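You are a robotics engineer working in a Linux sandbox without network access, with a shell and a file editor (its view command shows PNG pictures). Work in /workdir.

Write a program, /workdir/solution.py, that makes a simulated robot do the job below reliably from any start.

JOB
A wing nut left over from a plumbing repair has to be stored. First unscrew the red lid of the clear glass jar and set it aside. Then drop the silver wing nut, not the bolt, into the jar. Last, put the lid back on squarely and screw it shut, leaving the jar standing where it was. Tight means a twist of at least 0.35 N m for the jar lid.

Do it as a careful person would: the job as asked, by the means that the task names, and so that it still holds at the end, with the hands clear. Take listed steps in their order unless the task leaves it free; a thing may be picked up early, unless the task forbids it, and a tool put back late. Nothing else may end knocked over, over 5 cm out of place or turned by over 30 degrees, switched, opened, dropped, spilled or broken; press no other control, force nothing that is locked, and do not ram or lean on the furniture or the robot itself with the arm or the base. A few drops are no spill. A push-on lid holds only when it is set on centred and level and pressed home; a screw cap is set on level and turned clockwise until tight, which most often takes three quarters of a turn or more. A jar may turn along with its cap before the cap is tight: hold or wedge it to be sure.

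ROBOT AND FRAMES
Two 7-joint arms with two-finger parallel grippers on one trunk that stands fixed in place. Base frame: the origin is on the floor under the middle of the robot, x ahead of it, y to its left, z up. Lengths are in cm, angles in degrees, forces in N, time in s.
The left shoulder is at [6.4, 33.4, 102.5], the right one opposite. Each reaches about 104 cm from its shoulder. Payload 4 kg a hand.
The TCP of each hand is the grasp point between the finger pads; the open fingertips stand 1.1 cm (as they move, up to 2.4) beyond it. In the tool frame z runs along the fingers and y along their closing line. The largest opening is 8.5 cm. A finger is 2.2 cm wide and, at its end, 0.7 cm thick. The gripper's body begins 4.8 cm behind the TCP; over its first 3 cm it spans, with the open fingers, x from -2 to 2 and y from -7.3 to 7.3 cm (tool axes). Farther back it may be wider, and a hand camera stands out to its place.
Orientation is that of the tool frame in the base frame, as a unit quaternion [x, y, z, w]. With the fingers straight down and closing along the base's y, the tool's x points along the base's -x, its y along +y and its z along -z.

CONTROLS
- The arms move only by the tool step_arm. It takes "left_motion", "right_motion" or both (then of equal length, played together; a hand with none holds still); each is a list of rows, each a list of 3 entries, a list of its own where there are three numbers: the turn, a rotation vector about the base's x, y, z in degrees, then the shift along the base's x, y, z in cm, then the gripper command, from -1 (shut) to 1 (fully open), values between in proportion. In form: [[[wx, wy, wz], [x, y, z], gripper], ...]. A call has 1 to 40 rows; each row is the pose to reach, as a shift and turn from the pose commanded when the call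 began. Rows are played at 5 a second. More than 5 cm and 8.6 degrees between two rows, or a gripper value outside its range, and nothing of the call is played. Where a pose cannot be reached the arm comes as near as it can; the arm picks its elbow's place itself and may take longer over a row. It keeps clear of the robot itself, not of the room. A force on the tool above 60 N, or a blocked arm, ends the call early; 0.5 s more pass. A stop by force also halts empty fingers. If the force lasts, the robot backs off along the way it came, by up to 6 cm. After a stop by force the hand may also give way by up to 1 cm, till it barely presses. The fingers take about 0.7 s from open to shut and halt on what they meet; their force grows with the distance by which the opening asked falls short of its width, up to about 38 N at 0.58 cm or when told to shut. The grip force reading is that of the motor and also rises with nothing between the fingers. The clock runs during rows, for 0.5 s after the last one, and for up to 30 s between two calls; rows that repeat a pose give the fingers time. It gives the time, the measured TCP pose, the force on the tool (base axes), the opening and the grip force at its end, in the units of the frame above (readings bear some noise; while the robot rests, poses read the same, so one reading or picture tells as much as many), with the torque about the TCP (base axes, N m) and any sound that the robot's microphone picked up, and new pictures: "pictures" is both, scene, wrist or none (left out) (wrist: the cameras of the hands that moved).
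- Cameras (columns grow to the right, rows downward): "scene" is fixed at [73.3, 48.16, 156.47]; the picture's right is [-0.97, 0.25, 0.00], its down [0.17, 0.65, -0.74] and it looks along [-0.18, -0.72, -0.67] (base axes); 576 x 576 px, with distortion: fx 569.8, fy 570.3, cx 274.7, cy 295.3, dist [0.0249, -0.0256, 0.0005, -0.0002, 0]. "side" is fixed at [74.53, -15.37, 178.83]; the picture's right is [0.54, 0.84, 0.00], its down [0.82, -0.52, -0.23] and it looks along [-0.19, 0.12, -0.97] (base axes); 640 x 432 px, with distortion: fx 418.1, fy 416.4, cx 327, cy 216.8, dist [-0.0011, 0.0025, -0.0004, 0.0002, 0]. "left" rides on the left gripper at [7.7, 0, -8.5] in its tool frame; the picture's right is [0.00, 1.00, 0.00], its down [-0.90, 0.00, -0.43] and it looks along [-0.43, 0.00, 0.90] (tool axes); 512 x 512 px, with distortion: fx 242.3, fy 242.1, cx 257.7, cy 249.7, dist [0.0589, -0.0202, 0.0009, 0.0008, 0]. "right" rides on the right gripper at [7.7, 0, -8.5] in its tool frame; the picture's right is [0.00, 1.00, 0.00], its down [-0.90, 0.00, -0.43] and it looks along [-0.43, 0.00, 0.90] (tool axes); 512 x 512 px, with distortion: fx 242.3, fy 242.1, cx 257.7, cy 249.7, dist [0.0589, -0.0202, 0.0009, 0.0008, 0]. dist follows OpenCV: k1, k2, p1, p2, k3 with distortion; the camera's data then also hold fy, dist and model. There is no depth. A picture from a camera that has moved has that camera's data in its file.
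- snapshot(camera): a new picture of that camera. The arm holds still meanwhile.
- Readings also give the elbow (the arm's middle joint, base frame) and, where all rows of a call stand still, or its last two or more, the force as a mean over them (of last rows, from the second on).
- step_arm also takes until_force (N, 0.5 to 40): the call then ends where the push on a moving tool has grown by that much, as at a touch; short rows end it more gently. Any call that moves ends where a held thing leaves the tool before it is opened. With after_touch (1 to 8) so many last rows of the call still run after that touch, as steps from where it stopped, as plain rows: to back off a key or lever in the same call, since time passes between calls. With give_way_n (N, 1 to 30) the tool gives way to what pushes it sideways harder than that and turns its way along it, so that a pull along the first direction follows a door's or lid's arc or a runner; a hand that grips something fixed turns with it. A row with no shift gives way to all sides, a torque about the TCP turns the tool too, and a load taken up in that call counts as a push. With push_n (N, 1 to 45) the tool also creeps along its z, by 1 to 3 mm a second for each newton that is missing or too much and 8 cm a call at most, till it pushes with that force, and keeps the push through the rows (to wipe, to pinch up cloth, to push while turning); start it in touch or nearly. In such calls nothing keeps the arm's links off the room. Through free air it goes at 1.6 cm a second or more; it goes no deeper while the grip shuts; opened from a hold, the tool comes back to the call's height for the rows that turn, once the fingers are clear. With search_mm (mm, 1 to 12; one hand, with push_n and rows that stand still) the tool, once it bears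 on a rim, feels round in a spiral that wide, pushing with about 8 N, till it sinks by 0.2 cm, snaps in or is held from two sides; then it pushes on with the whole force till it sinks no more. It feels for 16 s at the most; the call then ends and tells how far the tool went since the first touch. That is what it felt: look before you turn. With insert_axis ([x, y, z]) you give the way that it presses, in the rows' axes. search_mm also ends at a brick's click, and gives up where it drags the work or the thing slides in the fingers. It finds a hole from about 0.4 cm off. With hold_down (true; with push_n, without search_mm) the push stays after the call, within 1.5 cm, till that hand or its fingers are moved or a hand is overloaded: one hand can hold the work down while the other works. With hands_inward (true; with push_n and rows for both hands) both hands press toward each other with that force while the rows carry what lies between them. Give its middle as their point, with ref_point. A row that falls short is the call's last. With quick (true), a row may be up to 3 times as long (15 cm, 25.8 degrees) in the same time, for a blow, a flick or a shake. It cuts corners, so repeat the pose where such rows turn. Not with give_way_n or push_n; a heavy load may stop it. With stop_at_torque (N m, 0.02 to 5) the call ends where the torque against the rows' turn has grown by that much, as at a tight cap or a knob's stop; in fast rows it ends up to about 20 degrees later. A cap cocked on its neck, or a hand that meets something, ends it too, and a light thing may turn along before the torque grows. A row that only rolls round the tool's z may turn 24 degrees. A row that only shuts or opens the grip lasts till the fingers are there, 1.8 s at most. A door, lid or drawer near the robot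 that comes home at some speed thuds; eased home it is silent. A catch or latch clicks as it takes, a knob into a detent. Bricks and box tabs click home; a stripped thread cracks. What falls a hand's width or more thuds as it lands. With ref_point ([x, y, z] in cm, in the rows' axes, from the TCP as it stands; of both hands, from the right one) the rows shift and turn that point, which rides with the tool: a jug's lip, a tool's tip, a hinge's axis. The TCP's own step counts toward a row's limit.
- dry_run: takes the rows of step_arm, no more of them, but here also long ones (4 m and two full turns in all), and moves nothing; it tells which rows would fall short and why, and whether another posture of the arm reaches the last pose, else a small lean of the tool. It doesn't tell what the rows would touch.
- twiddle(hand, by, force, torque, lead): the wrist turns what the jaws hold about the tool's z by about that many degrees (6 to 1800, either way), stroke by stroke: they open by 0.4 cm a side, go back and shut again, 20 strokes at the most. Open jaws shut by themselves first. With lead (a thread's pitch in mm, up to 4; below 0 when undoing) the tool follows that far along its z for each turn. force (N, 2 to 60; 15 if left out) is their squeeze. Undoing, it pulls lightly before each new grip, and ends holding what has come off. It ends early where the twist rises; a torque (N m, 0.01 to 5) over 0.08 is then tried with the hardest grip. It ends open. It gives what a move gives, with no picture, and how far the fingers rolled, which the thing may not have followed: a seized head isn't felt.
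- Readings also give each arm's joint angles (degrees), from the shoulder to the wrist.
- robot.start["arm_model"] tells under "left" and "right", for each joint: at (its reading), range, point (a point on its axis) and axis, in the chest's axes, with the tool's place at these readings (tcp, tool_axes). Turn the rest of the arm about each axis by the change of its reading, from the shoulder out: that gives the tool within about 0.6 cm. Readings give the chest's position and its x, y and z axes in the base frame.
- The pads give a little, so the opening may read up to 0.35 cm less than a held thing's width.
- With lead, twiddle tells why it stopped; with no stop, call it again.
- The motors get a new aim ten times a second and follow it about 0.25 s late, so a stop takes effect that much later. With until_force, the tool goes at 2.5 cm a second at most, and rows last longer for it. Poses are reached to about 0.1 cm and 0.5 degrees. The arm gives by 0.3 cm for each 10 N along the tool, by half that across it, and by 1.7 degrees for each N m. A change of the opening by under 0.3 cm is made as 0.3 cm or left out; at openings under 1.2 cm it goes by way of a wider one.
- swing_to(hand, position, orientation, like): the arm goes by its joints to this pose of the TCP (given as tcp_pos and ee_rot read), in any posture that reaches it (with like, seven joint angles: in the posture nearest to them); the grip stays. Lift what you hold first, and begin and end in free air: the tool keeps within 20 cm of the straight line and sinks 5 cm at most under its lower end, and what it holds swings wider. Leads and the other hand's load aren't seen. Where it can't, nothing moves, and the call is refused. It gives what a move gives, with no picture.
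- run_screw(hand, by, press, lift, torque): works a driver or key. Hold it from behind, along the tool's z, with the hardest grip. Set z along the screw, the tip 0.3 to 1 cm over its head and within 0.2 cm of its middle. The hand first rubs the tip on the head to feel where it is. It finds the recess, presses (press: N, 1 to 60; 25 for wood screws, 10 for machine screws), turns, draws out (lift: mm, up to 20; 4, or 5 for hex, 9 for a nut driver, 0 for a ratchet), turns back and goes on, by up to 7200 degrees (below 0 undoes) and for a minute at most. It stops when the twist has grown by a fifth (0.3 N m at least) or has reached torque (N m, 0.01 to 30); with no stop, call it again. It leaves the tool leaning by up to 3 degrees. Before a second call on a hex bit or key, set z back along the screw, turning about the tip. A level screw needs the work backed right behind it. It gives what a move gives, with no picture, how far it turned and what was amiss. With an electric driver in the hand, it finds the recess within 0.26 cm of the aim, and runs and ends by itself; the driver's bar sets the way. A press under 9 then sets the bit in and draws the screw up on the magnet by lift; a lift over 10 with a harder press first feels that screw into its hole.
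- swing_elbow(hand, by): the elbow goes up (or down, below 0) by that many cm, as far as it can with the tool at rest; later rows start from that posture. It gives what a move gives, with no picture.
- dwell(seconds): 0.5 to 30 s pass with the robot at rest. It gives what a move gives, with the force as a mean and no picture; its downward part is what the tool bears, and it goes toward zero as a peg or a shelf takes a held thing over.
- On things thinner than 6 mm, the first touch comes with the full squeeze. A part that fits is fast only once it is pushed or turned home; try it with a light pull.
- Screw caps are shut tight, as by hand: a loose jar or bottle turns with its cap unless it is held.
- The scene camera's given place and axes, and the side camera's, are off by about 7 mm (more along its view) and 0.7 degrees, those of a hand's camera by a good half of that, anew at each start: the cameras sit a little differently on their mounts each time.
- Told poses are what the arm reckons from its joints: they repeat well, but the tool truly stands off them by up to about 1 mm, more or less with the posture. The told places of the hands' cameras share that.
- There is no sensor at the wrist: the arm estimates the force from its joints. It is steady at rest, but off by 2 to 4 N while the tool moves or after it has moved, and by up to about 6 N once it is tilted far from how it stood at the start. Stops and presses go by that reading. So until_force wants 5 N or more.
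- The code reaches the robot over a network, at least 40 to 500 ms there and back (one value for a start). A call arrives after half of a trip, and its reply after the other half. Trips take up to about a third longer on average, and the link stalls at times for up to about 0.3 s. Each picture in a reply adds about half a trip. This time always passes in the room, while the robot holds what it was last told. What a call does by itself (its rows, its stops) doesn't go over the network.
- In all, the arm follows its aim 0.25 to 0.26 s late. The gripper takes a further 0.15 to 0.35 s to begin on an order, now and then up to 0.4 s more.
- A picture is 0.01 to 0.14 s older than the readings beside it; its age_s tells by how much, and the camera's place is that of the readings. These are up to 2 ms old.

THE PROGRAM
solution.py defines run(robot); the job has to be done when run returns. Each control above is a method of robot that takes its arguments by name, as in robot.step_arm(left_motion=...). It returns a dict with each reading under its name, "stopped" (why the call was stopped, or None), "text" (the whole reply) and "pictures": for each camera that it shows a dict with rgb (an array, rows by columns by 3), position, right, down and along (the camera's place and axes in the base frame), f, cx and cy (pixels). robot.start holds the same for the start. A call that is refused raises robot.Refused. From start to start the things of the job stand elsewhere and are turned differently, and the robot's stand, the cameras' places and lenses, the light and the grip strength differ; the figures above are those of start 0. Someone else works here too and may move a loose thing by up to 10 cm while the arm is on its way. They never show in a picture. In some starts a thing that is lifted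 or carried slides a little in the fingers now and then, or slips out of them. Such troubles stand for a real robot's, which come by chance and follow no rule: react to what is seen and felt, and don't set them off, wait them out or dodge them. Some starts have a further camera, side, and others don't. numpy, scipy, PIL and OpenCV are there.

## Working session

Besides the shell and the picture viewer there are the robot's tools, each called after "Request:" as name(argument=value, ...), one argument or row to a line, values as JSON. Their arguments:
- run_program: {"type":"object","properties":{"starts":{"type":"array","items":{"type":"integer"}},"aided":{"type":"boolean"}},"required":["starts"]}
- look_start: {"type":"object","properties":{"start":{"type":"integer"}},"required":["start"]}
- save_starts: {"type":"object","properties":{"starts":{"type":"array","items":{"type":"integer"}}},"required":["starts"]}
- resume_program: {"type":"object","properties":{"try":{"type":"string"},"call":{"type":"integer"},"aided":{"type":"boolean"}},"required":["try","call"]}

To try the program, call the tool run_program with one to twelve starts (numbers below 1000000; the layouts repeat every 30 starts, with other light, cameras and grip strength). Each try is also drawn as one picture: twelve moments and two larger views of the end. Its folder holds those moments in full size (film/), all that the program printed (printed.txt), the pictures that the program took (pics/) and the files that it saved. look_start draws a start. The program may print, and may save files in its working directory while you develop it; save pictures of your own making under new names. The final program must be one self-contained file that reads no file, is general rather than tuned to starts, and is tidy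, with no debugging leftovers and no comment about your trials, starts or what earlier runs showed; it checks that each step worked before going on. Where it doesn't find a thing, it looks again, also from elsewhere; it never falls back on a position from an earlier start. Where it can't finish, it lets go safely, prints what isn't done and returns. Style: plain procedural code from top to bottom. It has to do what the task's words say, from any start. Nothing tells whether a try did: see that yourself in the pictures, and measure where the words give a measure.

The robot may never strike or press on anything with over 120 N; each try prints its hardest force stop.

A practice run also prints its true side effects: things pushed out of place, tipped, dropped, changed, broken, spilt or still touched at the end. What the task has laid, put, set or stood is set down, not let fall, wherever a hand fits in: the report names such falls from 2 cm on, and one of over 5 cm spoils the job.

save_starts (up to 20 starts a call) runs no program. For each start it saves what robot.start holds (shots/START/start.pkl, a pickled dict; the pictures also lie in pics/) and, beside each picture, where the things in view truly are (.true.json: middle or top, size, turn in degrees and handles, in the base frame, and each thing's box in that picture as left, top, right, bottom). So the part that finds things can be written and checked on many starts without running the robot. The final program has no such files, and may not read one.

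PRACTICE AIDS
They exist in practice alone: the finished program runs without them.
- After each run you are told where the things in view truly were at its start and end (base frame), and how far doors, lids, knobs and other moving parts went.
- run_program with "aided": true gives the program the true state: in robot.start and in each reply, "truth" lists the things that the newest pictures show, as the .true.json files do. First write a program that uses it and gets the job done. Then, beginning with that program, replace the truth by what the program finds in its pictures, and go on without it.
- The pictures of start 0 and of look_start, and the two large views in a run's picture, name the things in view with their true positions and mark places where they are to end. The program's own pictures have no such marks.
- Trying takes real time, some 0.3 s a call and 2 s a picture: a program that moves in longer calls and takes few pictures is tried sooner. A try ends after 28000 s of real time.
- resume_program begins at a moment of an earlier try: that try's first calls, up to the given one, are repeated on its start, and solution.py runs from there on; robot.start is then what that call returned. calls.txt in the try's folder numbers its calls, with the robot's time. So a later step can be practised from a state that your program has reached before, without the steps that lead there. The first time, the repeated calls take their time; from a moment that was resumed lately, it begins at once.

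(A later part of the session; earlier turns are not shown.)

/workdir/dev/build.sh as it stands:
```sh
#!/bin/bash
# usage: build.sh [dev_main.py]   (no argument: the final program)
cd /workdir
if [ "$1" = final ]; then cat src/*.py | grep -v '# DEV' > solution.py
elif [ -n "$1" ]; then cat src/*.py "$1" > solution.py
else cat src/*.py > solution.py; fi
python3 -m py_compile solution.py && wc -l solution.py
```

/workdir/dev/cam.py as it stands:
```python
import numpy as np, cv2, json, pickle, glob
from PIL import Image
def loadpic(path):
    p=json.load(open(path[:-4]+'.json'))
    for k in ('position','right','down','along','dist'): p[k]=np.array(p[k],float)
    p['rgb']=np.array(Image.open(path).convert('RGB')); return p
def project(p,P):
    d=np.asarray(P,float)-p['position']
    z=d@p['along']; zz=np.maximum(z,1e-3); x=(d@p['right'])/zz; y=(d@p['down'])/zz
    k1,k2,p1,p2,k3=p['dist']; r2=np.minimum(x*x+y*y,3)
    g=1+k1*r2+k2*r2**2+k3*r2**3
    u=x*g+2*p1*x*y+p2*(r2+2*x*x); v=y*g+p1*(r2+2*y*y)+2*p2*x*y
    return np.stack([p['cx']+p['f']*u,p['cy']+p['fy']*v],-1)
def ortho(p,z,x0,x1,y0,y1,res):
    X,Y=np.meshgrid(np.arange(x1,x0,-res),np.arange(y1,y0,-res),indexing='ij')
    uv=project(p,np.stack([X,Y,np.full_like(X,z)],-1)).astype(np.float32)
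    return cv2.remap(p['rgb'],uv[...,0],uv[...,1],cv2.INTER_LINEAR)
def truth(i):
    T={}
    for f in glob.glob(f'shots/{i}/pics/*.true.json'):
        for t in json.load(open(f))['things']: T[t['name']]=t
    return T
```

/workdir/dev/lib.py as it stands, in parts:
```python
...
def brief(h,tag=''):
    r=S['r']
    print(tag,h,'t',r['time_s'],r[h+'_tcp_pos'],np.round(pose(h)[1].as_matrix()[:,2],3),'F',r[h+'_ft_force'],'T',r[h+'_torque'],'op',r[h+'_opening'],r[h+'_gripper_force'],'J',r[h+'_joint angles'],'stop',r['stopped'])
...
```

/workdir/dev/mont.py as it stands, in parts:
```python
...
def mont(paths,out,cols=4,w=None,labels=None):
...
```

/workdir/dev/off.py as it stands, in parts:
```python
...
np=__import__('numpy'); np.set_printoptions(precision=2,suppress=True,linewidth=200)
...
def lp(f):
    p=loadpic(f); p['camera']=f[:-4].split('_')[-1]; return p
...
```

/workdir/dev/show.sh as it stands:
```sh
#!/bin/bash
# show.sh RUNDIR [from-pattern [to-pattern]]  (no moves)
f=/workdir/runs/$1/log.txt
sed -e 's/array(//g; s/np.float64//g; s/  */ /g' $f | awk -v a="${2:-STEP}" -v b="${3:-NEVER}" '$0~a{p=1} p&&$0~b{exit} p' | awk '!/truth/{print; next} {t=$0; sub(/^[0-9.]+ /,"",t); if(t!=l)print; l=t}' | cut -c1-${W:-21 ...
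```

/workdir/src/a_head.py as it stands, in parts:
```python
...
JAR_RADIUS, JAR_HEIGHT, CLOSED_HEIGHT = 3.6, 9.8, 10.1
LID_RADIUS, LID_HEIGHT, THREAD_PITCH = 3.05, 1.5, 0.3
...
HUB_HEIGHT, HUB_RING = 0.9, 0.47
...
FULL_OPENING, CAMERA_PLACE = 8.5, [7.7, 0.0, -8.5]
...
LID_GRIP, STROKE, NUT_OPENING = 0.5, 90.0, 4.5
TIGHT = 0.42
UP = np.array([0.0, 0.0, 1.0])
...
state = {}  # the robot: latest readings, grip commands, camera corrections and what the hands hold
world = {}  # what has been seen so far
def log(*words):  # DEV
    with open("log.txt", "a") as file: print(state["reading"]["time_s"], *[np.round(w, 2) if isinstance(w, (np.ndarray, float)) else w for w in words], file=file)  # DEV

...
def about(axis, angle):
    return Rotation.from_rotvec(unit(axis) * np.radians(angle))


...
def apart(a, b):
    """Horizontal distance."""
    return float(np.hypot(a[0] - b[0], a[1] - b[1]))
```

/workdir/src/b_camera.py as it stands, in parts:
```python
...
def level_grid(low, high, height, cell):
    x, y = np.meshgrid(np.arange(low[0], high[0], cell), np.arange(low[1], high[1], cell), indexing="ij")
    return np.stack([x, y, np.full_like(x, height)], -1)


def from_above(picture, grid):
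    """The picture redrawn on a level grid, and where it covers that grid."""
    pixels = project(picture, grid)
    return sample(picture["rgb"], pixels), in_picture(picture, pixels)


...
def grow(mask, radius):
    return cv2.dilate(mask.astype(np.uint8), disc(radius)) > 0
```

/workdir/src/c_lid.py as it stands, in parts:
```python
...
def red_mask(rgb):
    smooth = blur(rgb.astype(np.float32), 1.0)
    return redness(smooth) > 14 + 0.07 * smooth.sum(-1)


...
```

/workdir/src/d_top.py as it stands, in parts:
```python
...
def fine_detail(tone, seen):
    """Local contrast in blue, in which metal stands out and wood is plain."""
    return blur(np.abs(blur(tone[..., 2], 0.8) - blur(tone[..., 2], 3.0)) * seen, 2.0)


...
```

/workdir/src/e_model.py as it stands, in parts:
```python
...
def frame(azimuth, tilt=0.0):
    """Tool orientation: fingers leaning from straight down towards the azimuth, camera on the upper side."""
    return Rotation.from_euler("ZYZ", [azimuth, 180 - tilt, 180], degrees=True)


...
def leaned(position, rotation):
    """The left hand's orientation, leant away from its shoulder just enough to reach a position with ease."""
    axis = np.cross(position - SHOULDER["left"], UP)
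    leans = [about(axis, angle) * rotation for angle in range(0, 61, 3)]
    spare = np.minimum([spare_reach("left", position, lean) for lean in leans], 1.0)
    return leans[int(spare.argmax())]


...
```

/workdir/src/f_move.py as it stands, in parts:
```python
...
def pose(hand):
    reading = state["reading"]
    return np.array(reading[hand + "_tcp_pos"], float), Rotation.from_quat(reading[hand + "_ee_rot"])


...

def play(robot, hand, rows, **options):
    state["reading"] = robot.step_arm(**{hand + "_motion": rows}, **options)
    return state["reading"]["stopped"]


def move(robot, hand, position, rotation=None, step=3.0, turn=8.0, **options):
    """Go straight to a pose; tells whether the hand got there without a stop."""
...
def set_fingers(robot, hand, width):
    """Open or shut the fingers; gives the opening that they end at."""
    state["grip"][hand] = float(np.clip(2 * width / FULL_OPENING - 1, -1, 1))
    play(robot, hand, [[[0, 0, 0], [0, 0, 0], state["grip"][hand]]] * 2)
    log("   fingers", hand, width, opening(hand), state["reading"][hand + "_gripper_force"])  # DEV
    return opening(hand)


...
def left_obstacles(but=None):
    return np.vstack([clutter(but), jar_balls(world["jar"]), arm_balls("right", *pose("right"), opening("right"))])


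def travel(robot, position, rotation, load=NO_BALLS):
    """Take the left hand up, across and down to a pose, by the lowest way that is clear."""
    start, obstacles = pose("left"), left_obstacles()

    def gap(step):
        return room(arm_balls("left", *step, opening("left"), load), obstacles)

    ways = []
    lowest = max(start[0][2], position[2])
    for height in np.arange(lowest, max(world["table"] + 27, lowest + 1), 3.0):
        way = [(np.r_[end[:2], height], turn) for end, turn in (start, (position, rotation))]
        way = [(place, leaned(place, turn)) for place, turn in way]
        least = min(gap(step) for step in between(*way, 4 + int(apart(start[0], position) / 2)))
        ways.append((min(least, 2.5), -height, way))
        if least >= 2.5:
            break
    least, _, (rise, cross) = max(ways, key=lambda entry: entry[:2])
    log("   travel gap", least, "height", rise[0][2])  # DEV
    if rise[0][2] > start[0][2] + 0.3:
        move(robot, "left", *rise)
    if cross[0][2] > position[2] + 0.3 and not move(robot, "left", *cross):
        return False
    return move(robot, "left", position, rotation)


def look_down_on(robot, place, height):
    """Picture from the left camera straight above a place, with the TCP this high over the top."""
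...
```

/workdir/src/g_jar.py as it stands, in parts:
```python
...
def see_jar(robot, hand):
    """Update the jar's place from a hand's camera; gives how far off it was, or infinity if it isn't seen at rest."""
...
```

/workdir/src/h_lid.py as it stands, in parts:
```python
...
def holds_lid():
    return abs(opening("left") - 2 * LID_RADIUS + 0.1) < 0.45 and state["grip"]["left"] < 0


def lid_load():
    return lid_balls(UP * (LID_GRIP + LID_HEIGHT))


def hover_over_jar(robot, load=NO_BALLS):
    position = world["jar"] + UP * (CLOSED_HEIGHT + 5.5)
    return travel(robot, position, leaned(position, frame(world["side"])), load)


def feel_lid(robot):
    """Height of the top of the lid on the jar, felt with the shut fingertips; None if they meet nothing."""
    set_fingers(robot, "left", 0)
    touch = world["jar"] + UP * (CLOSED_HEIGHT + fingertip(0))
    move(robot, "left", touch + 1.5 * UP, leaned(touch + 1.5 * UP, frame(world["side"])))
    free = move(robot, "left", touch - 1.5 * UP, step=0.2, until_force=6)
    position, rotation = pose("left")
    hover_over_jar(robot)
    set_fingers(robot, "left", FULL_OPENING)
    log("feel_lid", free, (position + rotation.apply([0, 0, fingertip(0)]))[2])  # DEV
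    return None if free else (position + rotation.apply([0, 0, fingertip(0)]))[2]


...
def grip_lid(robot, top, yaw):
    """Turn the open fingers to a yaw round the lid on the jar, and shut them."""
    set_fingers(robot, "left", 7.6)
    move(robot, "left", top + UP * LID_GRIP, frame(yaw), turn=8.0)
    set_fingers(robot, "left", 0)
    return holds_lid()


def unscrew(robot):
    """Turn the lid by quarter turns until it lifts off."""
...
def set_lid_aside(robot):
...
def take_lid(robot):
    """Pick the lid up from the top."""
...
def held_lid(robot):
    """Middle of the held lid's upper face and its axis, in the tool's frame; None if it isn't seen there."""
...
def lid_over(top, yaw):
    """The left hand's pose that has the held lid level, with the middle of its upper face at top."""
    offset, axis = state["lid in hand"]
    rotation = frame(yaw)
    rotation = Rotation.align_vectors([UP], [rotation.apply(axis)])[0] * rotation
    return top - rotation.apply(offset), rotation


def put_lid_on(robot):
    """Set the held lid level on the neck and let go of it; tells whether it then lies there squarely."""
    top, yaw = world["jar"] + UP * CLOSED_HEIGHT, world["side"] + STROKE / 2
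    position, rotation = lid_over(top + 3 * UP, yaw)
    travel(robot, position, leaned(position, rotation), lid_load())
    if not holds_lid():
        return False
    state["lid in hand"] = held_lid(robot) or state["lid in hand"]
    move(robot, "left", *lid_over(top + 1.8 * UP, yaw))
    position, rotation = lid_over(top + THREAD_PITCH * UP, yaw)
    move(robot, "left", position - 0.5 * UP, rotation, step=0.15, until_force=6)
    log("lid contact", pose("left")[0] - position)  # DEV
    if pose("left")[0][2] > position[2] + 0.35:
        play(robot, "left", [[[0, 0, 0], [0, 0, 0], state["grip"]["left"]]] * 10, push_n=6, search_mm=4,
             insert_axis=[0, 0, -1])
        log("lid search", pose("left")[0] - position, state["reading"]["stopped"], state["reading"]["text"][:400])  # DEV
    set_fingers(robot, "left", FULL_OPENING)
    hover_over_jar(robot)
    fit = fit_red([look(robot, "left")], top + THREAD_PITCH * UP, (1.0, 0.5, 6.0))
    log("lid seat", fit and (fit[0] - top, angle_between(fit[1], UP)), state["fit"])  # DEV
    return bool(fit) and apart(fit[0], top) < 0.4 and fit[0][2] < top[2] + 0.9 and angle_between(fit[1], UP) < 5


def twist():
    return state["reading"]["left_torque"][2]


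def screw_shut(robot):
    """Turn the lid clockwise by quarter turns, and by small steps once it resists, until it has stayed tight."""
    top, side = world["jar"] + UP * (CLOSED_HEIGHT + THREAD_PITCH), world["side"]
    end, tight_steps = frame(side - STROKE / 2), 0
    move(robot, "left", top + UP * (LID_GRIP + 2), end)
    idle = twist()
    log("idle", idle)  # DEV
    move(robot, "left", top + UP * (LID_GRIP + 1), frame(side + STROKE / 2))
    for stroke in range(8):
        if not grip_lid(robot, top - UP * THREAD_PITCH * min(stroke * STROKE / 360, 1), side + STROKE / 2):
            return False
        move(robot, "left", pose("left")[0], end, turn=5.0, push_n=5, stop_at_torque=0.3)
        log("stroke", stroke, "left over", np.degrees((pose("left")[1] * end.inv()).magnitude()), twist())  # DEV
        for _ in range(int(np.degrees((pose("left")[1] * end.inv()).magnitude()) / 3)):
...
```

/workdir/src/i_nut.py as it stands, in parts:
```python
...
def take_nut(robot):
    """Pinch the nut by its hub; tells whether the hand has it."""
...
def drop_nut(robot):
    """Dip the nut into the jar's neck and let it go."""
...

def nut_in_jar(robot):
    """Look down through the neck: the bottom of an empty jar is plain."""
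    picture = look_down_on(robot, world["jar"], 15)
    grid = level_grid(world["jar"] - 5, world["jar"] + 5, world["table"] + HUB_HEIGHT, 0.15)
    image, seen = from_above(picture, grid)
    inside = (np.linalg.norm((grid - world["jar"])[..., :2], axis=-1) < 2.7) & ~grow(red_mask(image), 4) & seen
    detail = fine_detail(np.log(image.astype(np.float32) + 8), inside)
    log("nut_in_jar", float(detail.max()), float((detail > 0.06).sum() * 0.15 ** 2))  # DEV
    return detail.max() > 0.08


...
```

```bash
cd /workdir && cat > dev/pics.py <<'EOF'
import sys,glob,json,re,os
def pic_times(run):
    """(time, path) of each snapshot"""
    calls=[l.split() for l in open(f'/workdir/runs/{run}/calls.txt') if l[0].isdigit()]
    ts=[float(c[1]) for c in calls if c[3]=='snapshot']
    fs=sorted(f for f in glob.glob(f'/workdir/runs/{run}/pics/*.png') if not os.path.basename(f).startswith('000'))
    assert len(ts)==len(fs),(run,len(ts),len(fs))
    return list(zip(ts,fs))
def log_times(run,pat):
    return [(float(l.split()[0]),l) for l in open(f'/workdir/runs/{run}/log.txt') if re.search(pat,l) and l[0].isdigit()]
def pics_at(run,pat):
    """the last picture taken at each log line that matches"""
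    pt=pic_times(run); out=[]
    for t,l in log_times(run,pat):
        c=[p for p in pt if p[0]<=t+1.2]
        if c: out.append((c[-1][1],l))
    return out
EOF
python3 - <<'EOF'
import sys; sys.path.insert(0,'/workdir/dev')
from pics import *; from mont import mont
import numpy as np
from PIL import Image
ims=[];lab=[]
for i in (1,2,3):
    for f,l in pics_at(f'014_start{i}','nut_in_jar'):
        ims.append(np.array(Image.open(f).convert('RGB').crop((156,130,356,330)))); lab.append(l.strip())
mont(ims,'/tmp/m.png',6,260,lab)
EOF
```

```text
(no output)
```

View /tmp/m.png

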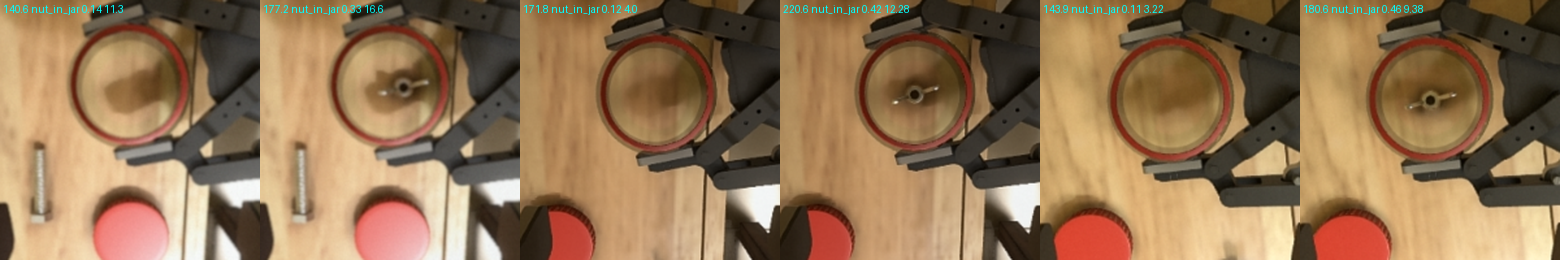

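```bash
cd /workdir && python3 - <<'EOF'
def sub(path, old, new, count=1):
    s=open(path).read()
    assert old in s, (path, old)
    open(path,'w').write(s.replace(old,new,count))

s=open('src/h_lid.py').read()
a=s.index('def put_lid_on')
s=s[:a]+'''def put_lid_on(robot):
    """Set the held lid level on the neck and let go of it; tells whether the hand had it till then."""
    top, yaw = world["jar"] + UP * CLOSED_HEIGHT, world["side"] + STROKE / 2
    position, rotation = lid_over(top + 3 * UP, yaw)
    travel(robot, position, leaned(position, rotation), lid_load())
    if not holds_lid():
        return False
    state["lid in hand"] = held_lid(robot) or state["lid in hand"]
    move(robot, "left", *lid_over(top + 1.8 * UP, yaw))
    position, rotation = lid_over(top + THREAD_PITCH * UP, yaw)
    move(robot, "left", position - 0.5 * UP, rotation, step=0.15, until_force=6)
    log("lid contact", pose("left")[0] - position)  # DEV
    if pose("left")[0][2] > position[2] + 0.3:
        play(robot, "left", still("left", 10), push_n=6, search_mm=4, insert_axis=[0, 0, -1])
        log("lid search", pose("left")[0] - position, state["reading"]["stopped"])  # DEV
    return True


def lid_stands_under(robot, excess):
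    """Let go and feel whether the lid lies on the jar no more than this much higher than when it was shut."""
    height = feel_lid(robot)
    return height is not None and height < world["table"] + CLOSED_HEIGHT + excess


def twist():
    return state["reading"]["left_torque"][2]


def screw_shut(robot):
    """Turn the lid clockwise by quarter turns, and by small steps once it resists, until it has stayed tight."""
    top, side = world["jar"] + UP * (CLOSED_HEIGHT + THREAD_PITCH), world["side"]
    end, idle, tight_steps = frame(side - STROKE / 2), [twist()], 0
    move(robot, "left", top + UP * (LID_GRIP + 1), frame(side + STROKE / 2))
    for stroke in range(8):
        if not grip_lid(robot, top - UP * THREAD_PITCH * min(stroke * STROKE / 360, 1), side + STROKE / 2):
            return False
        if move(robot, "left", pose("left")[0], end, turn=5.0, push_n=5, stop_at_torque=0.4) and stroke < 2:
            idle.append(twist())
        log("stroke", stroke, "left over", np.degrees((pose("left")[1] * end.inv()).magnitude()), twist(), idle)  # DEV
        for _ in range(int(np.degrees((pose("left")[1] * end.inv()).magnitude()) / 3)):
            move(robot, "left", pose("left")[0], about(UP, -3) * pose("left")[1])
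            tight_steps += twist() - np.mean(idle) > TIGHT
            log("twist", twist() - np.mean(idle), state["reading"]["right_torque"][2])  # DEV
            if tight_steps == 4:
                return True
    return False


def close_jar(robot):
    hover_over_jar(robot)
    see_jar(robot, "left")
    for _ in range(4):
        if not take_lid(robot):
            return False
        if put_lid_on(robot) and lid_stands_under(robot, 0.55) and screw_shut(robot) and lid_stands_under(robot, 0.2):
            world["open"] = False
            return True
        if feel_lid(robot) is not None and not (unscrew(robot) and set_lid_aside(robot)):
            return False
    return False


'''
s=s.replace('''    set_fingers(robot, "left", 0)
    touch = world["jar"]''','''    set_fingers(robot, "left", FULL_OPENING)
    hover_over_jar(robot)
    set_fingers(robot, "left", 0)
    touch = world["jar"]''')
s=s.replace('''    move(robot, "left", touch + 1.5 * UP, leaned(touch + 1.5 * UP, frame(world["side"])))
''','''    move(robot, "left", touch + 1.8 * UP, leaned(touch + 1.8 * UP, frame(world["side"])))
''')
open('src/h_lid.py','w').write(s)

sub('src/f_move.py','''def play(robot''','''def still(hand, count):
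    return [[[0, 0, 0], [0, 0, 0], state["grip"][hand]]] * count


def play(robot''')
sub('src/f_move.py','''    play(robot, hand, [[[0, 0, 0], [0, 0, 0], state["grip"][hand]]] * 2)
''','''    play(robot, hand, still(hand, 2))
''')
# no needless ups and downs when the hand is already over the place
sub('src/f_move.py','''    start, obstacles = pose("left"), left_obstacles()

    def gap''','''    start, obstacles = pose("left"), left_obstacles()
    if apart(start[0], position) < 1.0 and position[2] > start[0][2] - 0.3:
        move(robot, "left", position, leaned(position, start[1]))
        return move(robot, "left", position, rotation)

    def gap''')

s=open('src/i_nut.py').read()
a=s.index('def nut_in_jar')
s=s[:a]+'''def jar_bottom(robot):
    """Fine detail on the jar's bottom, seen down through its neck."""
    picture = look_down_on(robot, world["jar"], 15)
    offsets = level_grid((-5, -5), (5, 5), HUB_HEIGHT, 0.15)
    image, seen = from_above(picture, world["jar"] + offsets)
    inside = seen & (np.linalg.norm(offsets[..., :2], axis=-1) < 3.0) & ~grow(red_mask(image), 4)
    return fine_detail(np.log(image.astype(np.float32) + 8), inside)


def store_nut(robot):
    for _ in range(8):
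        set_fingers(robot, "left", FULL_OPENING)
        empty = jar_bottom(robot)
        if not take_nut(robot):
            continue
        drop_nut(robot)
        set_fingers(robot, "left", FULL_OPENING)
        world["parts"] = [part for part in world["parts"] if apart(part["at"], world["nut"]) > 1.5]
        change = (jar_bottom(robot) - empty).max()
        log("nut_in_jar", float(change), float(empty.max()))  # DEV
        if change > 0.1:
            return True
    return False


'''
open('src/i_nut.py','w').write(s)
EOF
cat > dev/brief.sh <<'EOF'
#!/bin/bash
# brief.sh RUNDIR [from [to]]
W=400 /workdir/dev/show.sh "$@" | grep -v -e fingers -e ' move ' -e truth -e travel -e swing -e '^ ' | sed -E 's/\(\[[-0-9., ]*\]\), (\[\([0-9]+)/\1/; s/([0-9]\.[0-9]{2})[0-9]+/\1/g' | awk '/twist/{t=t" "$3"/"$4; next} {if(t){print "   twist"t; t=""} print}' | cut -c1-${W:-200}
EOF
chmod +x dev/brief.sh; dev/build.sh
```

```text
1258 solution.py
```

Request:
run_program(
  starts=[4,5,6,7,8,9,10,11],
  aided=true,
)

```text
start 4: the program ran to its end; ended at 319 s after 196 calls; force stops 0; side effects: none; picture: runs/015_start4/film.png
truly, at the start (base frame, cm): glass jar middle [61.2, -17.4, 84.9], turned 57.0 degrees; wing nut middle [63.0, -9.7, 81.0], turned -157.0 degrees; parts jar top [61.2, -17.4, 80.4], turned 57.0 degrees; jar lid middle [61.2, -17.4, 89.4], turned 57.0 degrees
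truly, at the end (base frame, cm): glass jar middle [61.4, -17.3, 84.9], turned 60.0 degrees; wing nut middle [61.3, -17.4, 81.4], turned -180.0 degrees; parts jar top [61.4, -17.3, 80.4], turned 60.0 degrees; jar lid middle [61.4, -17.3, 89.4], turned 170.0 degrees; hand brush middle [73.7, -30.0, 83.9], turned -5.0 degrees; bolt middle [75.0, 17.4, 80.9], turned -90.0 degrees
truly, parts that move: right low cupboard door turns from 0 (shut) to 108 (open) degrees: 0 at the start, 0 to 0 on the way, 0 at the end; left low cupboard door turns from 0 (shut) to 108 (open) degrees: 0 at the start, 0 to 0 on the way, 0 at the end
Done: the nut is in the jar, and the jar is shut and in its place.

start 5: the program ran to its end; ended at 394 s after 195 calls; force stops 0; side effects: none; picture: runs/015_start5/film.png
truly, at the start (base frame, cm): glass jar middle [85.5, -13.9, 84.9], turned -118.0 degrees; wing nut middle [67.4, 6.9, 81.0], turned -115.0 degrees; parts jar top [85.5, -13.9, 80.4], turned -118.0 degrees
truly, at the end (base frame, cm): glass jar middle [85.4, -13.9, 84.9], turned -124.0 degrees; wing nut middle [85.7, -13.9, 81.4], turned 174.0 degrees; parts jar top [85.4, -13.9, 80.4], turned -124.0 degrees; jar lid middle [85.4, -13.9, 89.4], turned -9.0 degrees; hand brush middle [78.7, -35.0, 83.9], turned -5.0 degrees; bolt middle [83.1, 9.0, 80.9], turned -90.0 degrees
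truly, parts that move: left low cupboard door turns from 0 (shut) to 108 (open) degrees: 0 at the start, 0 to 0 on the way, 0 at the end; tube light switch rocker turns from -7 (shut) to 7 (open) degrees: 7 at the start, 7 to 7 on the way, 7 at the end
Done: the nut is in the jar, and the jar is shut and in its place.

start 6: the program ran to its end; ended at 280 s after 183 calls; force stops 0; side effects: none; picture: runs/015_start6/film.png
truly, at the start (base frame, cm): glass jar middle [68.7, 6.1, 84.9], turned 170.0 degrees; wing nut middle [83.0, 20.9, 81.0], turned -116.0 degrees; parts jar top [68.7, 6.1, 80.4], turned 170.0 degrees; jar lid middle [68.7, 6.1, 89.4], turned 170.0 degrees; hand brush middle [73.7, -25.0, 83.9], turned -5.0 degrees
truly, at the end (base frame, cm): glass jar middle [68.6, 6.1, 84.9], turned 169.0 degrees; wing nut middle [67.5, 4.8, 81.0], turned 143.0 degrees; parts jar top [68.6, 6.1, 80.4], turned 169.0 degrees; jar lid middle [68.6, 6.1, 89.4], turned -57.0 degrees; bolt middle [87.9, 19.0, 80.9], turned -90.0 degrees; hand brush middle [73.7, -25.0, 83.9], turned -5.0 degrees
truly, parts that move: tube light switch rocker turns from -7 (shut) to 7 (open) degrees: 7 at the start, 7 to 7 on the way, 7 at the end; left low cupboard door turns from 0 (shut) to 108 (open) degrees: 0 at the start, 0 to 0 on the way, 0 at the end
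Done: the nut is in the jar, and the jar is shut and in its place.

start 7: the program ran to its end; ended at 367 s after 200 calls; force stops 0; side effects: none; picture: runs/015_start7/film.png
truly, at the start (base frame, cm): glass jar middle [72.8, 2.4, 84.9], turned 139.0 degrees; wing nut middle [77.7, 12.4, 81.0], turned -156.0 degrees; parts jar top [72.8, 2.4, 80.4], turned 139.0 degrees; jar lid middle [72.8, 2.4, 89.4], turned 139.0 degrees
truly, at the end (base frame, cm): glass jar middle [72.9, 2.5, 84.9], turned 143.0 degrees; wing nut middle [73.1, 2.4, 81.4], turned 178.0 degrees; parts jar top [72.9, 2.5, 80.4], turned 143.0 degrees; jar lid middle [72.9, 2.5, 89.4], turned -135.0 degrees; bolt middle [85.7, 9.0, 80.9], turned -90.0 degrees; hand brush middle [78.7, -35.0, 83.9], turned -5.0 degrees
truly, parts that move: left low cupboard door turns from 0 (shut) to 108 (open) degrees: 0 at the start, 0 to 0 on the way, 0 at the end
Done: the nut is in the jar, and the jar is shut and in its place.

start 8: the program ran to its end; ended at 312 s after 193 calls; force stops 0; side effects: none; picture: runs/015_start8/film.png
truly, at the start (base frame, cm): glass jar middle [71.9, -15.7, 84.9], turned -130.0 degrees; wing nut middle [74.6, -6.0, 81.0], turned 49.0 degrees; parts jar top [71.9, -15.7, 80.4], turned -130.0 degrees
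truly, at the end (base frame, cm): glass jar middle [72.0, -15.6, 84.9], turned -128.0 degrees; wing nut middle [71.1, -15.9, 81.4], turned 19.0 degrees; parts jar top [72.0, -15.6, 80.4], turned -128.0 degrees; jar lid middle [72.0, -15.6, 89.4], turned -26.0 degrees; hand brush middle [83.7, -35.0, 83.9], turned -5.0 degrees; bolt middle [80.1, 9.0, 80.9], turned -90.0 degrees
truly, parts that move: right low cupboard door turns from 0 (shut) to 108 (open) degrees: 0 at the start, 0 to 0 on the way, 0 at the end; left low cupboard door turns from 0 (shut) to 108 (open) degrees: 0 at the start, 0 to 0 on the way, 0 at the end
Done: the nut is in the jar, and the jar is shut and in its place.

start 9: the program ran to its end; ended at 552 s after 323 calls; force stops 0; side effects: parts jar was pushed out of place; parts jar is still touched; picture: runs/015_start9/film.png
truly, at the start (base frame, cm): glass jar middle [78.8, -12.6, 84.9], turned 2.0 degrees; wing nut middle [86.5, 0.4, 81.0], turned 162.0 degrees; parts jar top [78.8, -12.6, 80.4], turned 2.0 degrees
truly, at the end (base frame, cm): glass jar middle [63.0, -0.6, 84.9], turned 0.0 degrees; wing nut middle [88.3, -2.8, 80.5], turned -35.0 degrees; parts jar top [63.0, -0.6, 80.4], turned 0.0 degrees; hand brush middle [73.7, -30.0, 83.9], turned -5.0 degrees; jar lid middle [70.9, 11.0, 80.7], turned -55.0 degrees; bolt middle [81.8, 14.0, 80.9], turned -90.0 degrees; left low cupboard door middle [54.6, 6.4, 44.1], turned to 0.0 degrees (shut 0.0, open 108.0)
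truly, parts that move: left low cupboard door turns from 0 (shut) to 108 (open) degrees: 0 at the start, 0 to 0 on the way, 0 at the end
Not done: drop the nut into the jar; screw the lid back on; stand the jar where it was

start 10: the program ran to its end; ended at 344 s after 189 calls; force stops 0; side effects: none; picture: runs/015_start10/film.png
truly, at the start (base frame, cm): glass jar middle [69.6, -13.9, 84.9], turned 51.0 degrees; wing nut middle [87.0, 0.5, 81.0], turned -14.0 degrees; parts jar top [69.6, -13.9, 80.4], turned 51.0 degrees
truly, at the end (base frame, cm): glass jar middle [69.8, -14.2, 84.9], turned 54.0 degrees; wing nut middle [68.8, -14.1, 81.4], turned 1.0 degrees; parts jar top [69.8, -14.2, 80.4], turned 54.0 degrees; jar lid middle [69.8, -14.2, 89.4], turned 148.0 degrees; hand brush middle [78.7, -35.0, 83.9], turned -5.0 degrees; bolt middle [80.0, 13.8, 80.9], turned -90.0 degrees
truly, parts that move: left low cupboard door turns from 0 (shut) to 108 (open) degrees: 0 at the start, 0 to 0 on the way, 0 at the end
Done: the nut is in the jar, and the jar is shut and in its place.

start 11: the program ran to its end; ended at 336 s after 210 calls; force stops 0; side effects: none; picture: runs/015_start11/film.png
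truly, at the start (base frame, cm): glass jar middle [92.2, -20.1, 84.9], turned -97.0 degrees; wing nut middle [72.6, 5.2, 81.0], turned 38.0 degrees; parts jar top [92.2, -20.1, 80.4], turned -97.0 degrees
truly, at the end (base frame, cm): glass jar middle [92.2, -20.3, 84.9], turned -101.0 degrees; wing nut middle [91.6, -20.2, 81.4], turned -60.0 degrees; parts jar top [92.2, -20.3, 80.4], turned -101.0 degrees; jar lid middle [92.2, -20.3, 89.4], turned 21.0 degrees; hand brush middle [78.7, -30.0, 83.9], turned -5.0 degrees; bolt middle [80.0, 1.8, 80.9], turned -90.0 degrees
truly, parts that move: left low cupboard door turns from 0 (shut) to 108 (open) degrees: 0 at the start, 0 to 0 on the way, 0 at the end
Done: the nut is in the jar, and the jar is shut and in its place.
```

```bash
cd /workdir && W=230 dev/show.sh 015_start9 'STEP drop' | sed -e 's/ J \[[^]]*\]//' | head -60 | cut -c1-200
```

```text
173.2 STEP drop the nut into the jar
175.2 fingers left 8.5 8.53 0.1
175.2 travel gap 2.5 height 95.05
176.8 move left [70.73 11.1 95.05] miss [ 0. 0.03 -0.06] F [1.8, -1.1, 1.7] Tz 0.06 0.31 op 8.53 
180.1 move left [62.98 4.6 95.05] miss [ 0.05 -0. 0.08] F [0.9, 0.2, 1.5] Tz 0.21 0.31 op 8.53 
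180.1 truth left [('jar', [63.1, -0.6, 84.9], 0.0, 0), ('nut', [86.5, 0.4, 81.0], 162.0, 0), ('lid', [70.9, 11.0, 80.7], -55.0, 0)]
180.1 travel gap 2.5 height 95.13
184.3 move left [85.12 1.1 95.13] miss [ 0. -0.08 0.08] F [-1.4, -1.9, 0.2] Tz 0.23 0.31 op 8.53 
186.5 move left [85.12 1.1 91.05] miss [-0.02 0.06 -0.09] F [-0.8, -1.6, 2.2] Tz 0.23 0.31 op 8.53 
186.5 find_nut [86.44 0.56 80.8 ] [86.34 0.36 80.95] (1.43, 0.33)
186.5 take_nut [86.34 0.36 80.95] wings 162.0 1.17 ((-22.456877958120717), 35)
189.2 fingers left 4.5 4.51 0.1
189.2 travel gap 2.5 height 90.94
190.6 move left [85.69 0.63 90.94] miss [-0. 0.05 -0.02] F [-1.1, -1.5, 0.4] Tz 0.23 0.32 op 4.51 
192.1 move left [85.69 0.63 86.95] miss [-0.04 0.02 -0.01] F [-0.7, -2.3, 0.1] Tz 0.36 0.35 op 4.51 
194.3 hover hub [86.34 0.41 80.95] (1.44, 0.41)
196.4 move left [85.69 0.68 85.45] miss [ 0.06 -0.08 0. ] F [-0.8, -2.2, 0.6] Tz 0.37 0.31 op 4.51 
199.5 move left [85.69 0.68 82.95] miss [0.01 0.06 0.08] F [-0.9, -2.6, 2.0] Tz 0.35 0.33 op 4.51 
201.5 fingers left 0 1.24 32.7
203.2 move left [85.69 0.68 85.95] miss [-0. 0.05 0.02] F [-0.8, -2.6, -0.4] Tz 0.17 0.3 op 1.24 
203.2 travel gap 2.5 height 97.75
204.8 move left [85.69 0.73 97.75] miss [-0.06 0.01 0.13] F [-1.0, -1.7, 2.2] Tz 0.03 0.3 op 0.0 stopped in row 4 (left hand): the held thing left the tool; the commanded pose is now the measured one 
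207.4 move left [63.16 -0.56 97.75] miss [ 0.04 -0.04 0.03] F [1.3, -0.6, 0.7] Tz 0.16 0.29 op 0.0 
208.8 move left [63.16 -0.56 94.75] miss [-0.08 0.03 -0.07] F [0.1, -1.4, 1.9] Tz 0.06 0.31 op 0.0 
210.1 move left [62.89 -0.63 95.65] miss [ 0.08 -0.04 0.04] F [1.1, 0.1, 0.5] Tz 0.16 0.32 op 0.0 
212.0 move left [62.89 -0.63 95.65] miss [-0.01 0.07 -0.09] F [0.4, -0.3, 1.6] Tz 0.21 0.3 op 0.0 
214.1 fingers left 8.5 8.53 0.1
214.1 travel gap 2.5 height 101.57
215.5 move left [ 62.88 -0.56 101.57] miss [-0.08 -0.02 -0.04] F [0.1, -0.5, 1.3] Tz 0.11 0.3 op 8.53 
219.2 move left [ 62.98 4.6 101.57] miss [0.04 0.04 0.05] F [0.3, -1.2, 1.4] Tz 0.05 0.32 op 8.53 
220.8 move left [62.98 4.6 95.05] miss [ 0.03 -0.06 0.03] F [1.2, -0.8, 2.1] Tz 0.12 0.31 op 8.53 
220.8 truth left [('jar', [63.1, -0.6, 84.9], 0.0, 0), ('nut', [88.3, -2.8, 80.5], -35.0, 114), ('lid', [70.9, 11.0, 80.7], -55.0, 0)]
220.8 nut_in_jar 0.02 0.11
222.8 fingers left 8.5 8.53 0.1
224.0 move left [62.98 4.6 95.05] miss [-0.02 -0.04 -0. ] F [1.3, -0.1, 1.2] Tz 0.11 0.29 op 8.53 
225.2 move left [62.98 4.6 95.05] miss [ 0.07 0.06 -0.06] F [0.6, 0.1, 1.1] Tz 0.09 0.29 op 8.53 
225.2 travel gap 2.5 height 94.99
229.0 move left [85.02 0.95 94.99] miss [-0.06 -0.04 0.02] F [-2.0, -1.9, 1.3] Tz 0.4 0.31 op 8.53 
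230.3 move left [85.02 0.95 91.05] miss [ 0.05 -0. 0.01] F [-1.2, -1.6, 1.9] Tz 0.4 0.31 op 8.53 
230.3 find_nut [86.34 0.41 80.95] None (0.0, -0.12)
230.3 travel gap 2.5 height 91.06
232.9 move left [89.36 -4.18 91.05] miss [-0.07 0.05 -0.05] F [-1.6, -2.0, 0.8] Tz 0.18 0.31 op 8.53 
232.9 find_nut [88.84 -3.94 80.95] None (0.53, -0.06)
232.9 travel gap 2.5 height 91.05
236.3 move left [77.74 16.78 91.05] miss [ 0.08 -0.01 0.15] F [-1.4, -1.6, 1.2] Tz 0.09 0.3 op 8.53 
236.3 find_nut [81.04 16.01 80.8 ] None (0.47, -0.26)
236.3 travel gap 2.5 height 91.2
239.6 move left [58.58 13.47 91.05] miss [-0.06 -0.04 -0.07] F [-0.9, -0.8, 1.6] Tz 0.21 0.32 op 8.53 
239.6 find_nut [61.74 12.26 80.05] None (0.47, -0.26)
239.6 travel gap 2.5 height 91.05
242.6 move left [74.5 13.22 91.05] miss [ 0.01 0.02 -0.02] F [-1.2, -2.2, 1.9] Tz 0.16 0.36 op 8.53 
242.6 find_nut [77.74 12.26 80.05] None (0.36, -0.23)
242.6 travel gap 2.5 height 100.05
245.1 move left [ 74.51 13.24 100.05] miss [-0.02 0.03 -0.08] F [-0.2, -0.7, 0.7] Tz 0.18 0.32 op 8.53 
248.7 move left [ 60.58 -5.9 100.05] miss [ 0.12 -0.06 0.25] F [-0.7, -1.2, 1.6] Tz 0.05 0.32 op 8.53 
250.1 move left [60.58 -5.9 97.05] miss [-0.04 0.02 -0.12] F [-0.2, -2.6, 1.4] Tz 0.26 0.33 op 8.53 
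250.1 find_nut [61.74 -6.74 80.05] None (0.36, -0.23)
250.1 travel gap 2.5 height 99.93
252.0 move left [60.54 -5.88 99.93] miss [-0.04 0.08 0.01] F [-1.4, -2.2, 1.2] Tz 0.28 0.43 op 8.53 
255.5 move left [78.1 11.59 99.93] miss [ 0.06 -0.15 -0.06] F [-0.8, -1.1, 0.8] Tz 0.0 0.41 op 8.53 
```

```bash
cd /workdir && for i in 4 5 6 7 8 10 11; do echo == $i; dev/brief.sh 015_start$i | grep -e 'work spot' -e take_nut -e nut_in -e 'lid contact' -e 'lid search' -e feel -e twist -e stroke -e held_lid -e 'None' -e 'hover hub' | cut -c1-150; done
```

```text
== 4
48.7 work spot ([61.86 , 5.18, 80.04 ]), 15) 2.77
85.4 feel_lid False 90.16
157.1 take_nut [63.16 -9.77 80.96] wings 24.0 0.61 ((12.74), 10)
163.8 hover hub [63.11 -9.77 80.96] (1.01, 0.31)
188.9 nut_in_jar 0.34 0.12
212.4 held_lid ([61.76, 4.96, 93.12]), [0.01, 0.01, 0.99])) [(39, 39)])
216.0 lid contact [0.02 0.03 0.69]
221.8 lid search [-0.02 -0.17 -0.2 ] stopped in row 10 (left hand): it sank and bears again, or is held from two sides; the commanded pose is now the 
237.3 feel_lid False 90.48
248.3 stroke 0 left over 0.25 0.03 [-0.04, 0.03]
259.9 stroke 1 left over 0.48 -0.11 [-0.04, 0.03, -0.11]
271.9 stroke 2 left over 11.6 -0.43 [-0.04, 0.03, -0.11]
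   twist 0.32/-0.39 0.45/-0.66 0.53/-0.6
281.6 stroke 3 left over 88.28 -0.5 [-0.04, 0.03, -0.11]
   twist 0.45/-0.37 0.78/-0.42
297.3 feel_lid False 90.19
== 5
64.8 work spot ([63.20, -3.35 , 79.85]), 15) 9.69
104.2 feel_lid False 90.13
190.3 take_nut [67.31 6.9 80.93] wings 63.0 0.44 ((46.48), 0)
199.9 hover hub [67.31 6.85 80.93] (0.77, 0.25)
232.1 nut_in_jar 0.45 0.17
266.5 held_lid ([62.35, -3.58, 92.97]), [-0.01, -0.00, 0.99])) [(61, 65)])
272.3 lid contact [-0.08 -0. -0.16]
290.2 feel_lid False 90.43
302.5 stroke 0 left over 0.27 -0.06 [-0.05, -0.06]
316.4 stroke 1 left over 0.27 -0.1 [-0.05, -0.06, -0.1]
329.9 stroke 2 left over 8.59 -0.4 [-0.05, -0.06, -0.1]
   twist 0.38/-0.36 0.57/-0.58
341.4 stroke 3 left over 87.76 -0.54 [-0.05, -0.06, -0.1]
   twist 0.4/-0.22 0.73/-0.71 0.71/-0.69 1.4/-1.53
363.5 feel_lid False 90.13
== 6
46.3 work spot ([68.85, 6.13, 79.83]), 15) 0.99
64.0 feel_lid False 90.14
134.3 take_nut [82.95 20.93 80.94] wings 63.0 3.07 ((20.74), 20)
139.8 hover hub [82.9 20.98 80.94] (1.24, 0.5)
163.9 nut_in_jar 0.27 0.12
186.8 held_lid ([68.71, 6.41, 93.01]), [-0.03, 0.04, 0.99])) [(40, 40)])
189.9 lid contact [ 0.03 -0.04 0.88]
193.7 lid search [-0.04 -0.07 -0.02] stopped in row 10 (left hand): it sank and bears again, or is held from two sides; the commanded pose is now the 
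207.9 feel_lid False 90.42
218.2 stroke 0 left over 0.23 -0.12 [-0.16, -0.12]
231.2 stroke 1 left over 0.27 0.18 [-0.16, -0.12, 0.18]
243.3 stroke 2 left over 16.45 -0.42 [-0.16, -0.12, 0.18]
   twist 0.29/-0.67 0.35/-0.68 0.43/-0.81 0.44/-0.93 0.57/-0.94
254.2 stroke 3 left over 87.9 -0.56 [-0.16, -0.12, 0.18]
   twist 0.24/-0.52 0.73/-0.88
269.9 feel_lid False 90.15
== 7
58.1 work spot ([64.90, 11.40, 79.84]), 15) 2.7
92.9 feel_lid False 90.23
180.4 take_nut [77.66 12.36 81.03] wings 24.0 0.69 ((3.54), 10)
187.4 hover hub [77.66 12.36 81.03] (1.07, 0.47)
216.6 nut_in_jar 0.33 0.11
247.3 held_lid ([64.66, 11.54, 93.08]), [-0.00, 0.00, 0.99])) [(61, 67)])
251.9 lid contact [-0.02 0. 0.68]
256.3 lid search [-0.21 -0.08 -0.16] stopped in row 10 (left hand): it sank and bears again, or is held from two sides; the commanded pose is now the 
272.0 feel_lid False 90.54
283.5 stroke 0 left over 0.59 0.07 [-0.13, 0.07]
296.2 stroke 1 left over 0.19 0.18 [-0.13, 0.07, 0.18]
310.1 stroke 2 left over 19.04 -0.23 [-0.13, 0.07, 0.18]
   twist 0.47/-0.14 0.34/-0.2 0.38/-0.25 0.41/-0.32 0.62/-0.4 0.52/-0.42
324.7 stroke 3 left over 88.07 -0.64 [-0.13, 0.07, 0.18]
   twist 0.15/-0.11 0.66/-0.47
342.2 feel_lid False 90.24
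== 8
49.2 work spot ([68.17, 13.05, 79.85]), 15) 8.06
81.1 feel_lid False 90.15
156.3 take_nut [74.58 -6.1 80.95] wings 48.0 2.0 ((9.91), 25)
162.6 hover hub [74.58 -6.15 80.95] (1.33, 0.48)
188.8 nut_in_jar 0.41 0.16
215.7 held_lid ([67.85, 12.71, 92.94]), [-0.00, 0.01, 0.99])) [(63, 66)])
219.2 lid contact [0.02 0. 0.72]
223.3 lid search [-0.22 -0.06 -0.15] stopped in row 10 (left hand): it sank and bears again, or is held from two sides; the commanded pose is now the 
236.9 feel_lid False 90.42
247.7 stroke 0 left over 0.12 0.16 [0.07, 0.16]
259.7 stroke 1 left over 0.44 0.08 [0.07, 0.16, 0.08]
271.9 stroke 2 left over 18.93 0.04 [0.07, 0.16, 0.08]
   twist 0.4/-0.51 0.47/-0.57 0.46/-0.68 0.48/-0.71 0.55/-0.79
289.7 feel_lid False 90.17
== 10
56.2 work spot ([66.46, 9.96, 79.87]), 0) 2.41
91.7 feel_lid False 90.13
172.7 take_nut [86.92 0.61 80.93] wings 168.0 1.17 ((-22.15), 35)
179.6 hover hub [86.87 0.61 80.93] (1.22, 0.39)
205.7 nut_in_jar 0.35 0.09
234.1 held_lid ([66.17, 10.19, 93.06]), [0.01, 0.01, 0.99])) [(40, 40)])
238.4 lid contact [-0.01 0.03 0.83]
242.8 lid search [-0.12 -0.02 -0.08] stopped in row 10 (left hand): it sank and bears again, or is held from two sides; the commanded pose is now the 
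258.7 feel_lid False 90.41
270.7 stroke 0 left over 0.44 0.12 [0.16, 0.12]
282.9 stroke 1 left over 0.34 0.04 [0.16, 0.12, 0.04]
295.2 stroke 2 left over 15.02 -0.21 [0.16, 0.12, 0.04]
   twist 0.41/-0.97 0.47/-1.01 0.6/-1.12 0.65/-0.8 0.63/-1.07
317.3 feel_lid False 90.13
== 11
48.2 work spot ([66.71, 15.03, 79.81]), 0) 4.72
82.2 feel_lid False 90.21
150.1 take_nut [72.66 5.44 81.01] wings 39.0 1.25 ((47.11), 20)
157.7 hover hub [72.61 5.39 81.01] (1.05, 0.4)
170.7 take_nut [72.66 5.44 81.01] wings 39.0 1.25 ((47.11), 20)
178.1 hover hub [72.61 5.39 81.01] (1.0, 0.39)
200.0 nut_in_jar 0.34 0.12
222.0 held_lid ([66.78, 15.55, 93.05]), [ 0.00, -0.01, 0.99])) [(57, 66)])
225.6 lid contact [ 0.02 -0.05 0.68]
234.3 lid search [ 0.01 -0.14 0.09] stopped in row 10 (left hand): it sank and bears again, or is held from two sides; the commanded pose is now the m
248.3 feel_lid False 90.51
260.3 stroke 0 left over 0.41 0.14 [0.03, 0.14]
272.3 stroke 1 left over 0.35 0.09 [0.03, 0.14, 0.09]
283.8 stroke 2 left over 8.21 -0.38 [0.03, 0.14, 0.09]
   twist 0.26/-0.32 0.46/-0.6
292.7 stroke 3 left over 87.86 -0.38 [0.03, 0.14, 0.09]
   twist 0.28/-0.43 0.59/-0.74 0.85/-1.2 0.96/-1.39
309.6 feel_lid False 90.2
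```

```bash
cd /workdir && W=230 dev/show.sh 015_start11 'take_nut' 'nut_in' | sed -e 's/ J \[[^]]*\]//' | sed -n '5,16p' | cut -c1-200; python3 - <<'EOF'
import sys; sys.path.insert(0,'/workdir/dev')
from pics import *; from mont import mont
import numpy as np
from PIL import Image
exec(open('/workdir/dev/off.py').read())
ims=[];lab=[]
P=pics_at('015_start9','find_nut')
for f,l in P[:3]:
    p=lp(f); c=np.array([88.3,-2.8,80.5]) if len(ims) else np.array([86.5,.4,81])
    g=level_grid(c[:2]-4,c[:2]+4,80.5,0.03); im,_=from_above(p,g)
    ims.append(np.ascontiguousarray(im[::-1,::-1])); lab.append(f[-12:])
    ims.append(p['rgb']); lab.append(l[:40])
mont(ims,'/tmp/m.png',6,266,lab)
EOF
```

```text
156.3 move left [72.4 5.15 87.04] miss [ 0.02 -0.07 -0.02] F [1.9, 0.9, 0.8] Tz 0.18 -0.3 op 4.51 
156.3 truth left [('jar', [66.7, 15.2, 84.9], -74.0, 0), ('nut', [72.6, 5.2, 81.0], 38.0, 0), ('lid', [66.2, -2.0, 80.7], -116.0, 0)]
157.7 hover hub [72.61 5.39 81.01] (1.05, 0.4)
158.8 move left [72.35 5.1 85.54] miss [ 0.05 -0.03 0.05] F [3.1, 1.6, 0.6] Tz 0.14 -0.27 op 4.51 
160.1 move left [72.35 5.1 83.04] miss [0.07 0.03 1.85] F [1.4, -1.9, 1.0] Tz 0.19 -0.3 op 4.51 stopped in row 4 (left hand): the arm was blocked (arm near the other arm); the commanded pose is now th
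161.1 move left [72.35 5.1 86.04] miss [ 0.03 -0.02 0.08] F [2.3, 0.2, 0.3] Tz 0.15 -0.3 op 4.51 ['stops so far: 1']
162.8 fingers left 8.5 8.51 0.0
162.8 travel gap 2.5 height 101.11
164.9 move left [ 72.37 5.08 101.11] miss [-0.01 0.08 -0.07] F [-1.5, -0.9, 0.1] Tz 0.04 -0.29 op 8.51 ['stops so far: 1']
167.3 move left [ 63.47 16.33 101.11] miss [-0.02 -0.1 0.02] F [0.7, -0.3, 0.3] Tz 0.08 -0.29 op 8.51 ['stops so far: 1']
167.3 travel gap 2.5 height 101.13
169.2 move left [ 70.57 8.09 101.13] miss [ 0.01 0. -0.07] F [-0.6, 1.0, -0.3] Tz 0.06 -0.3 op 8.51 ['stops so far: 1']
```

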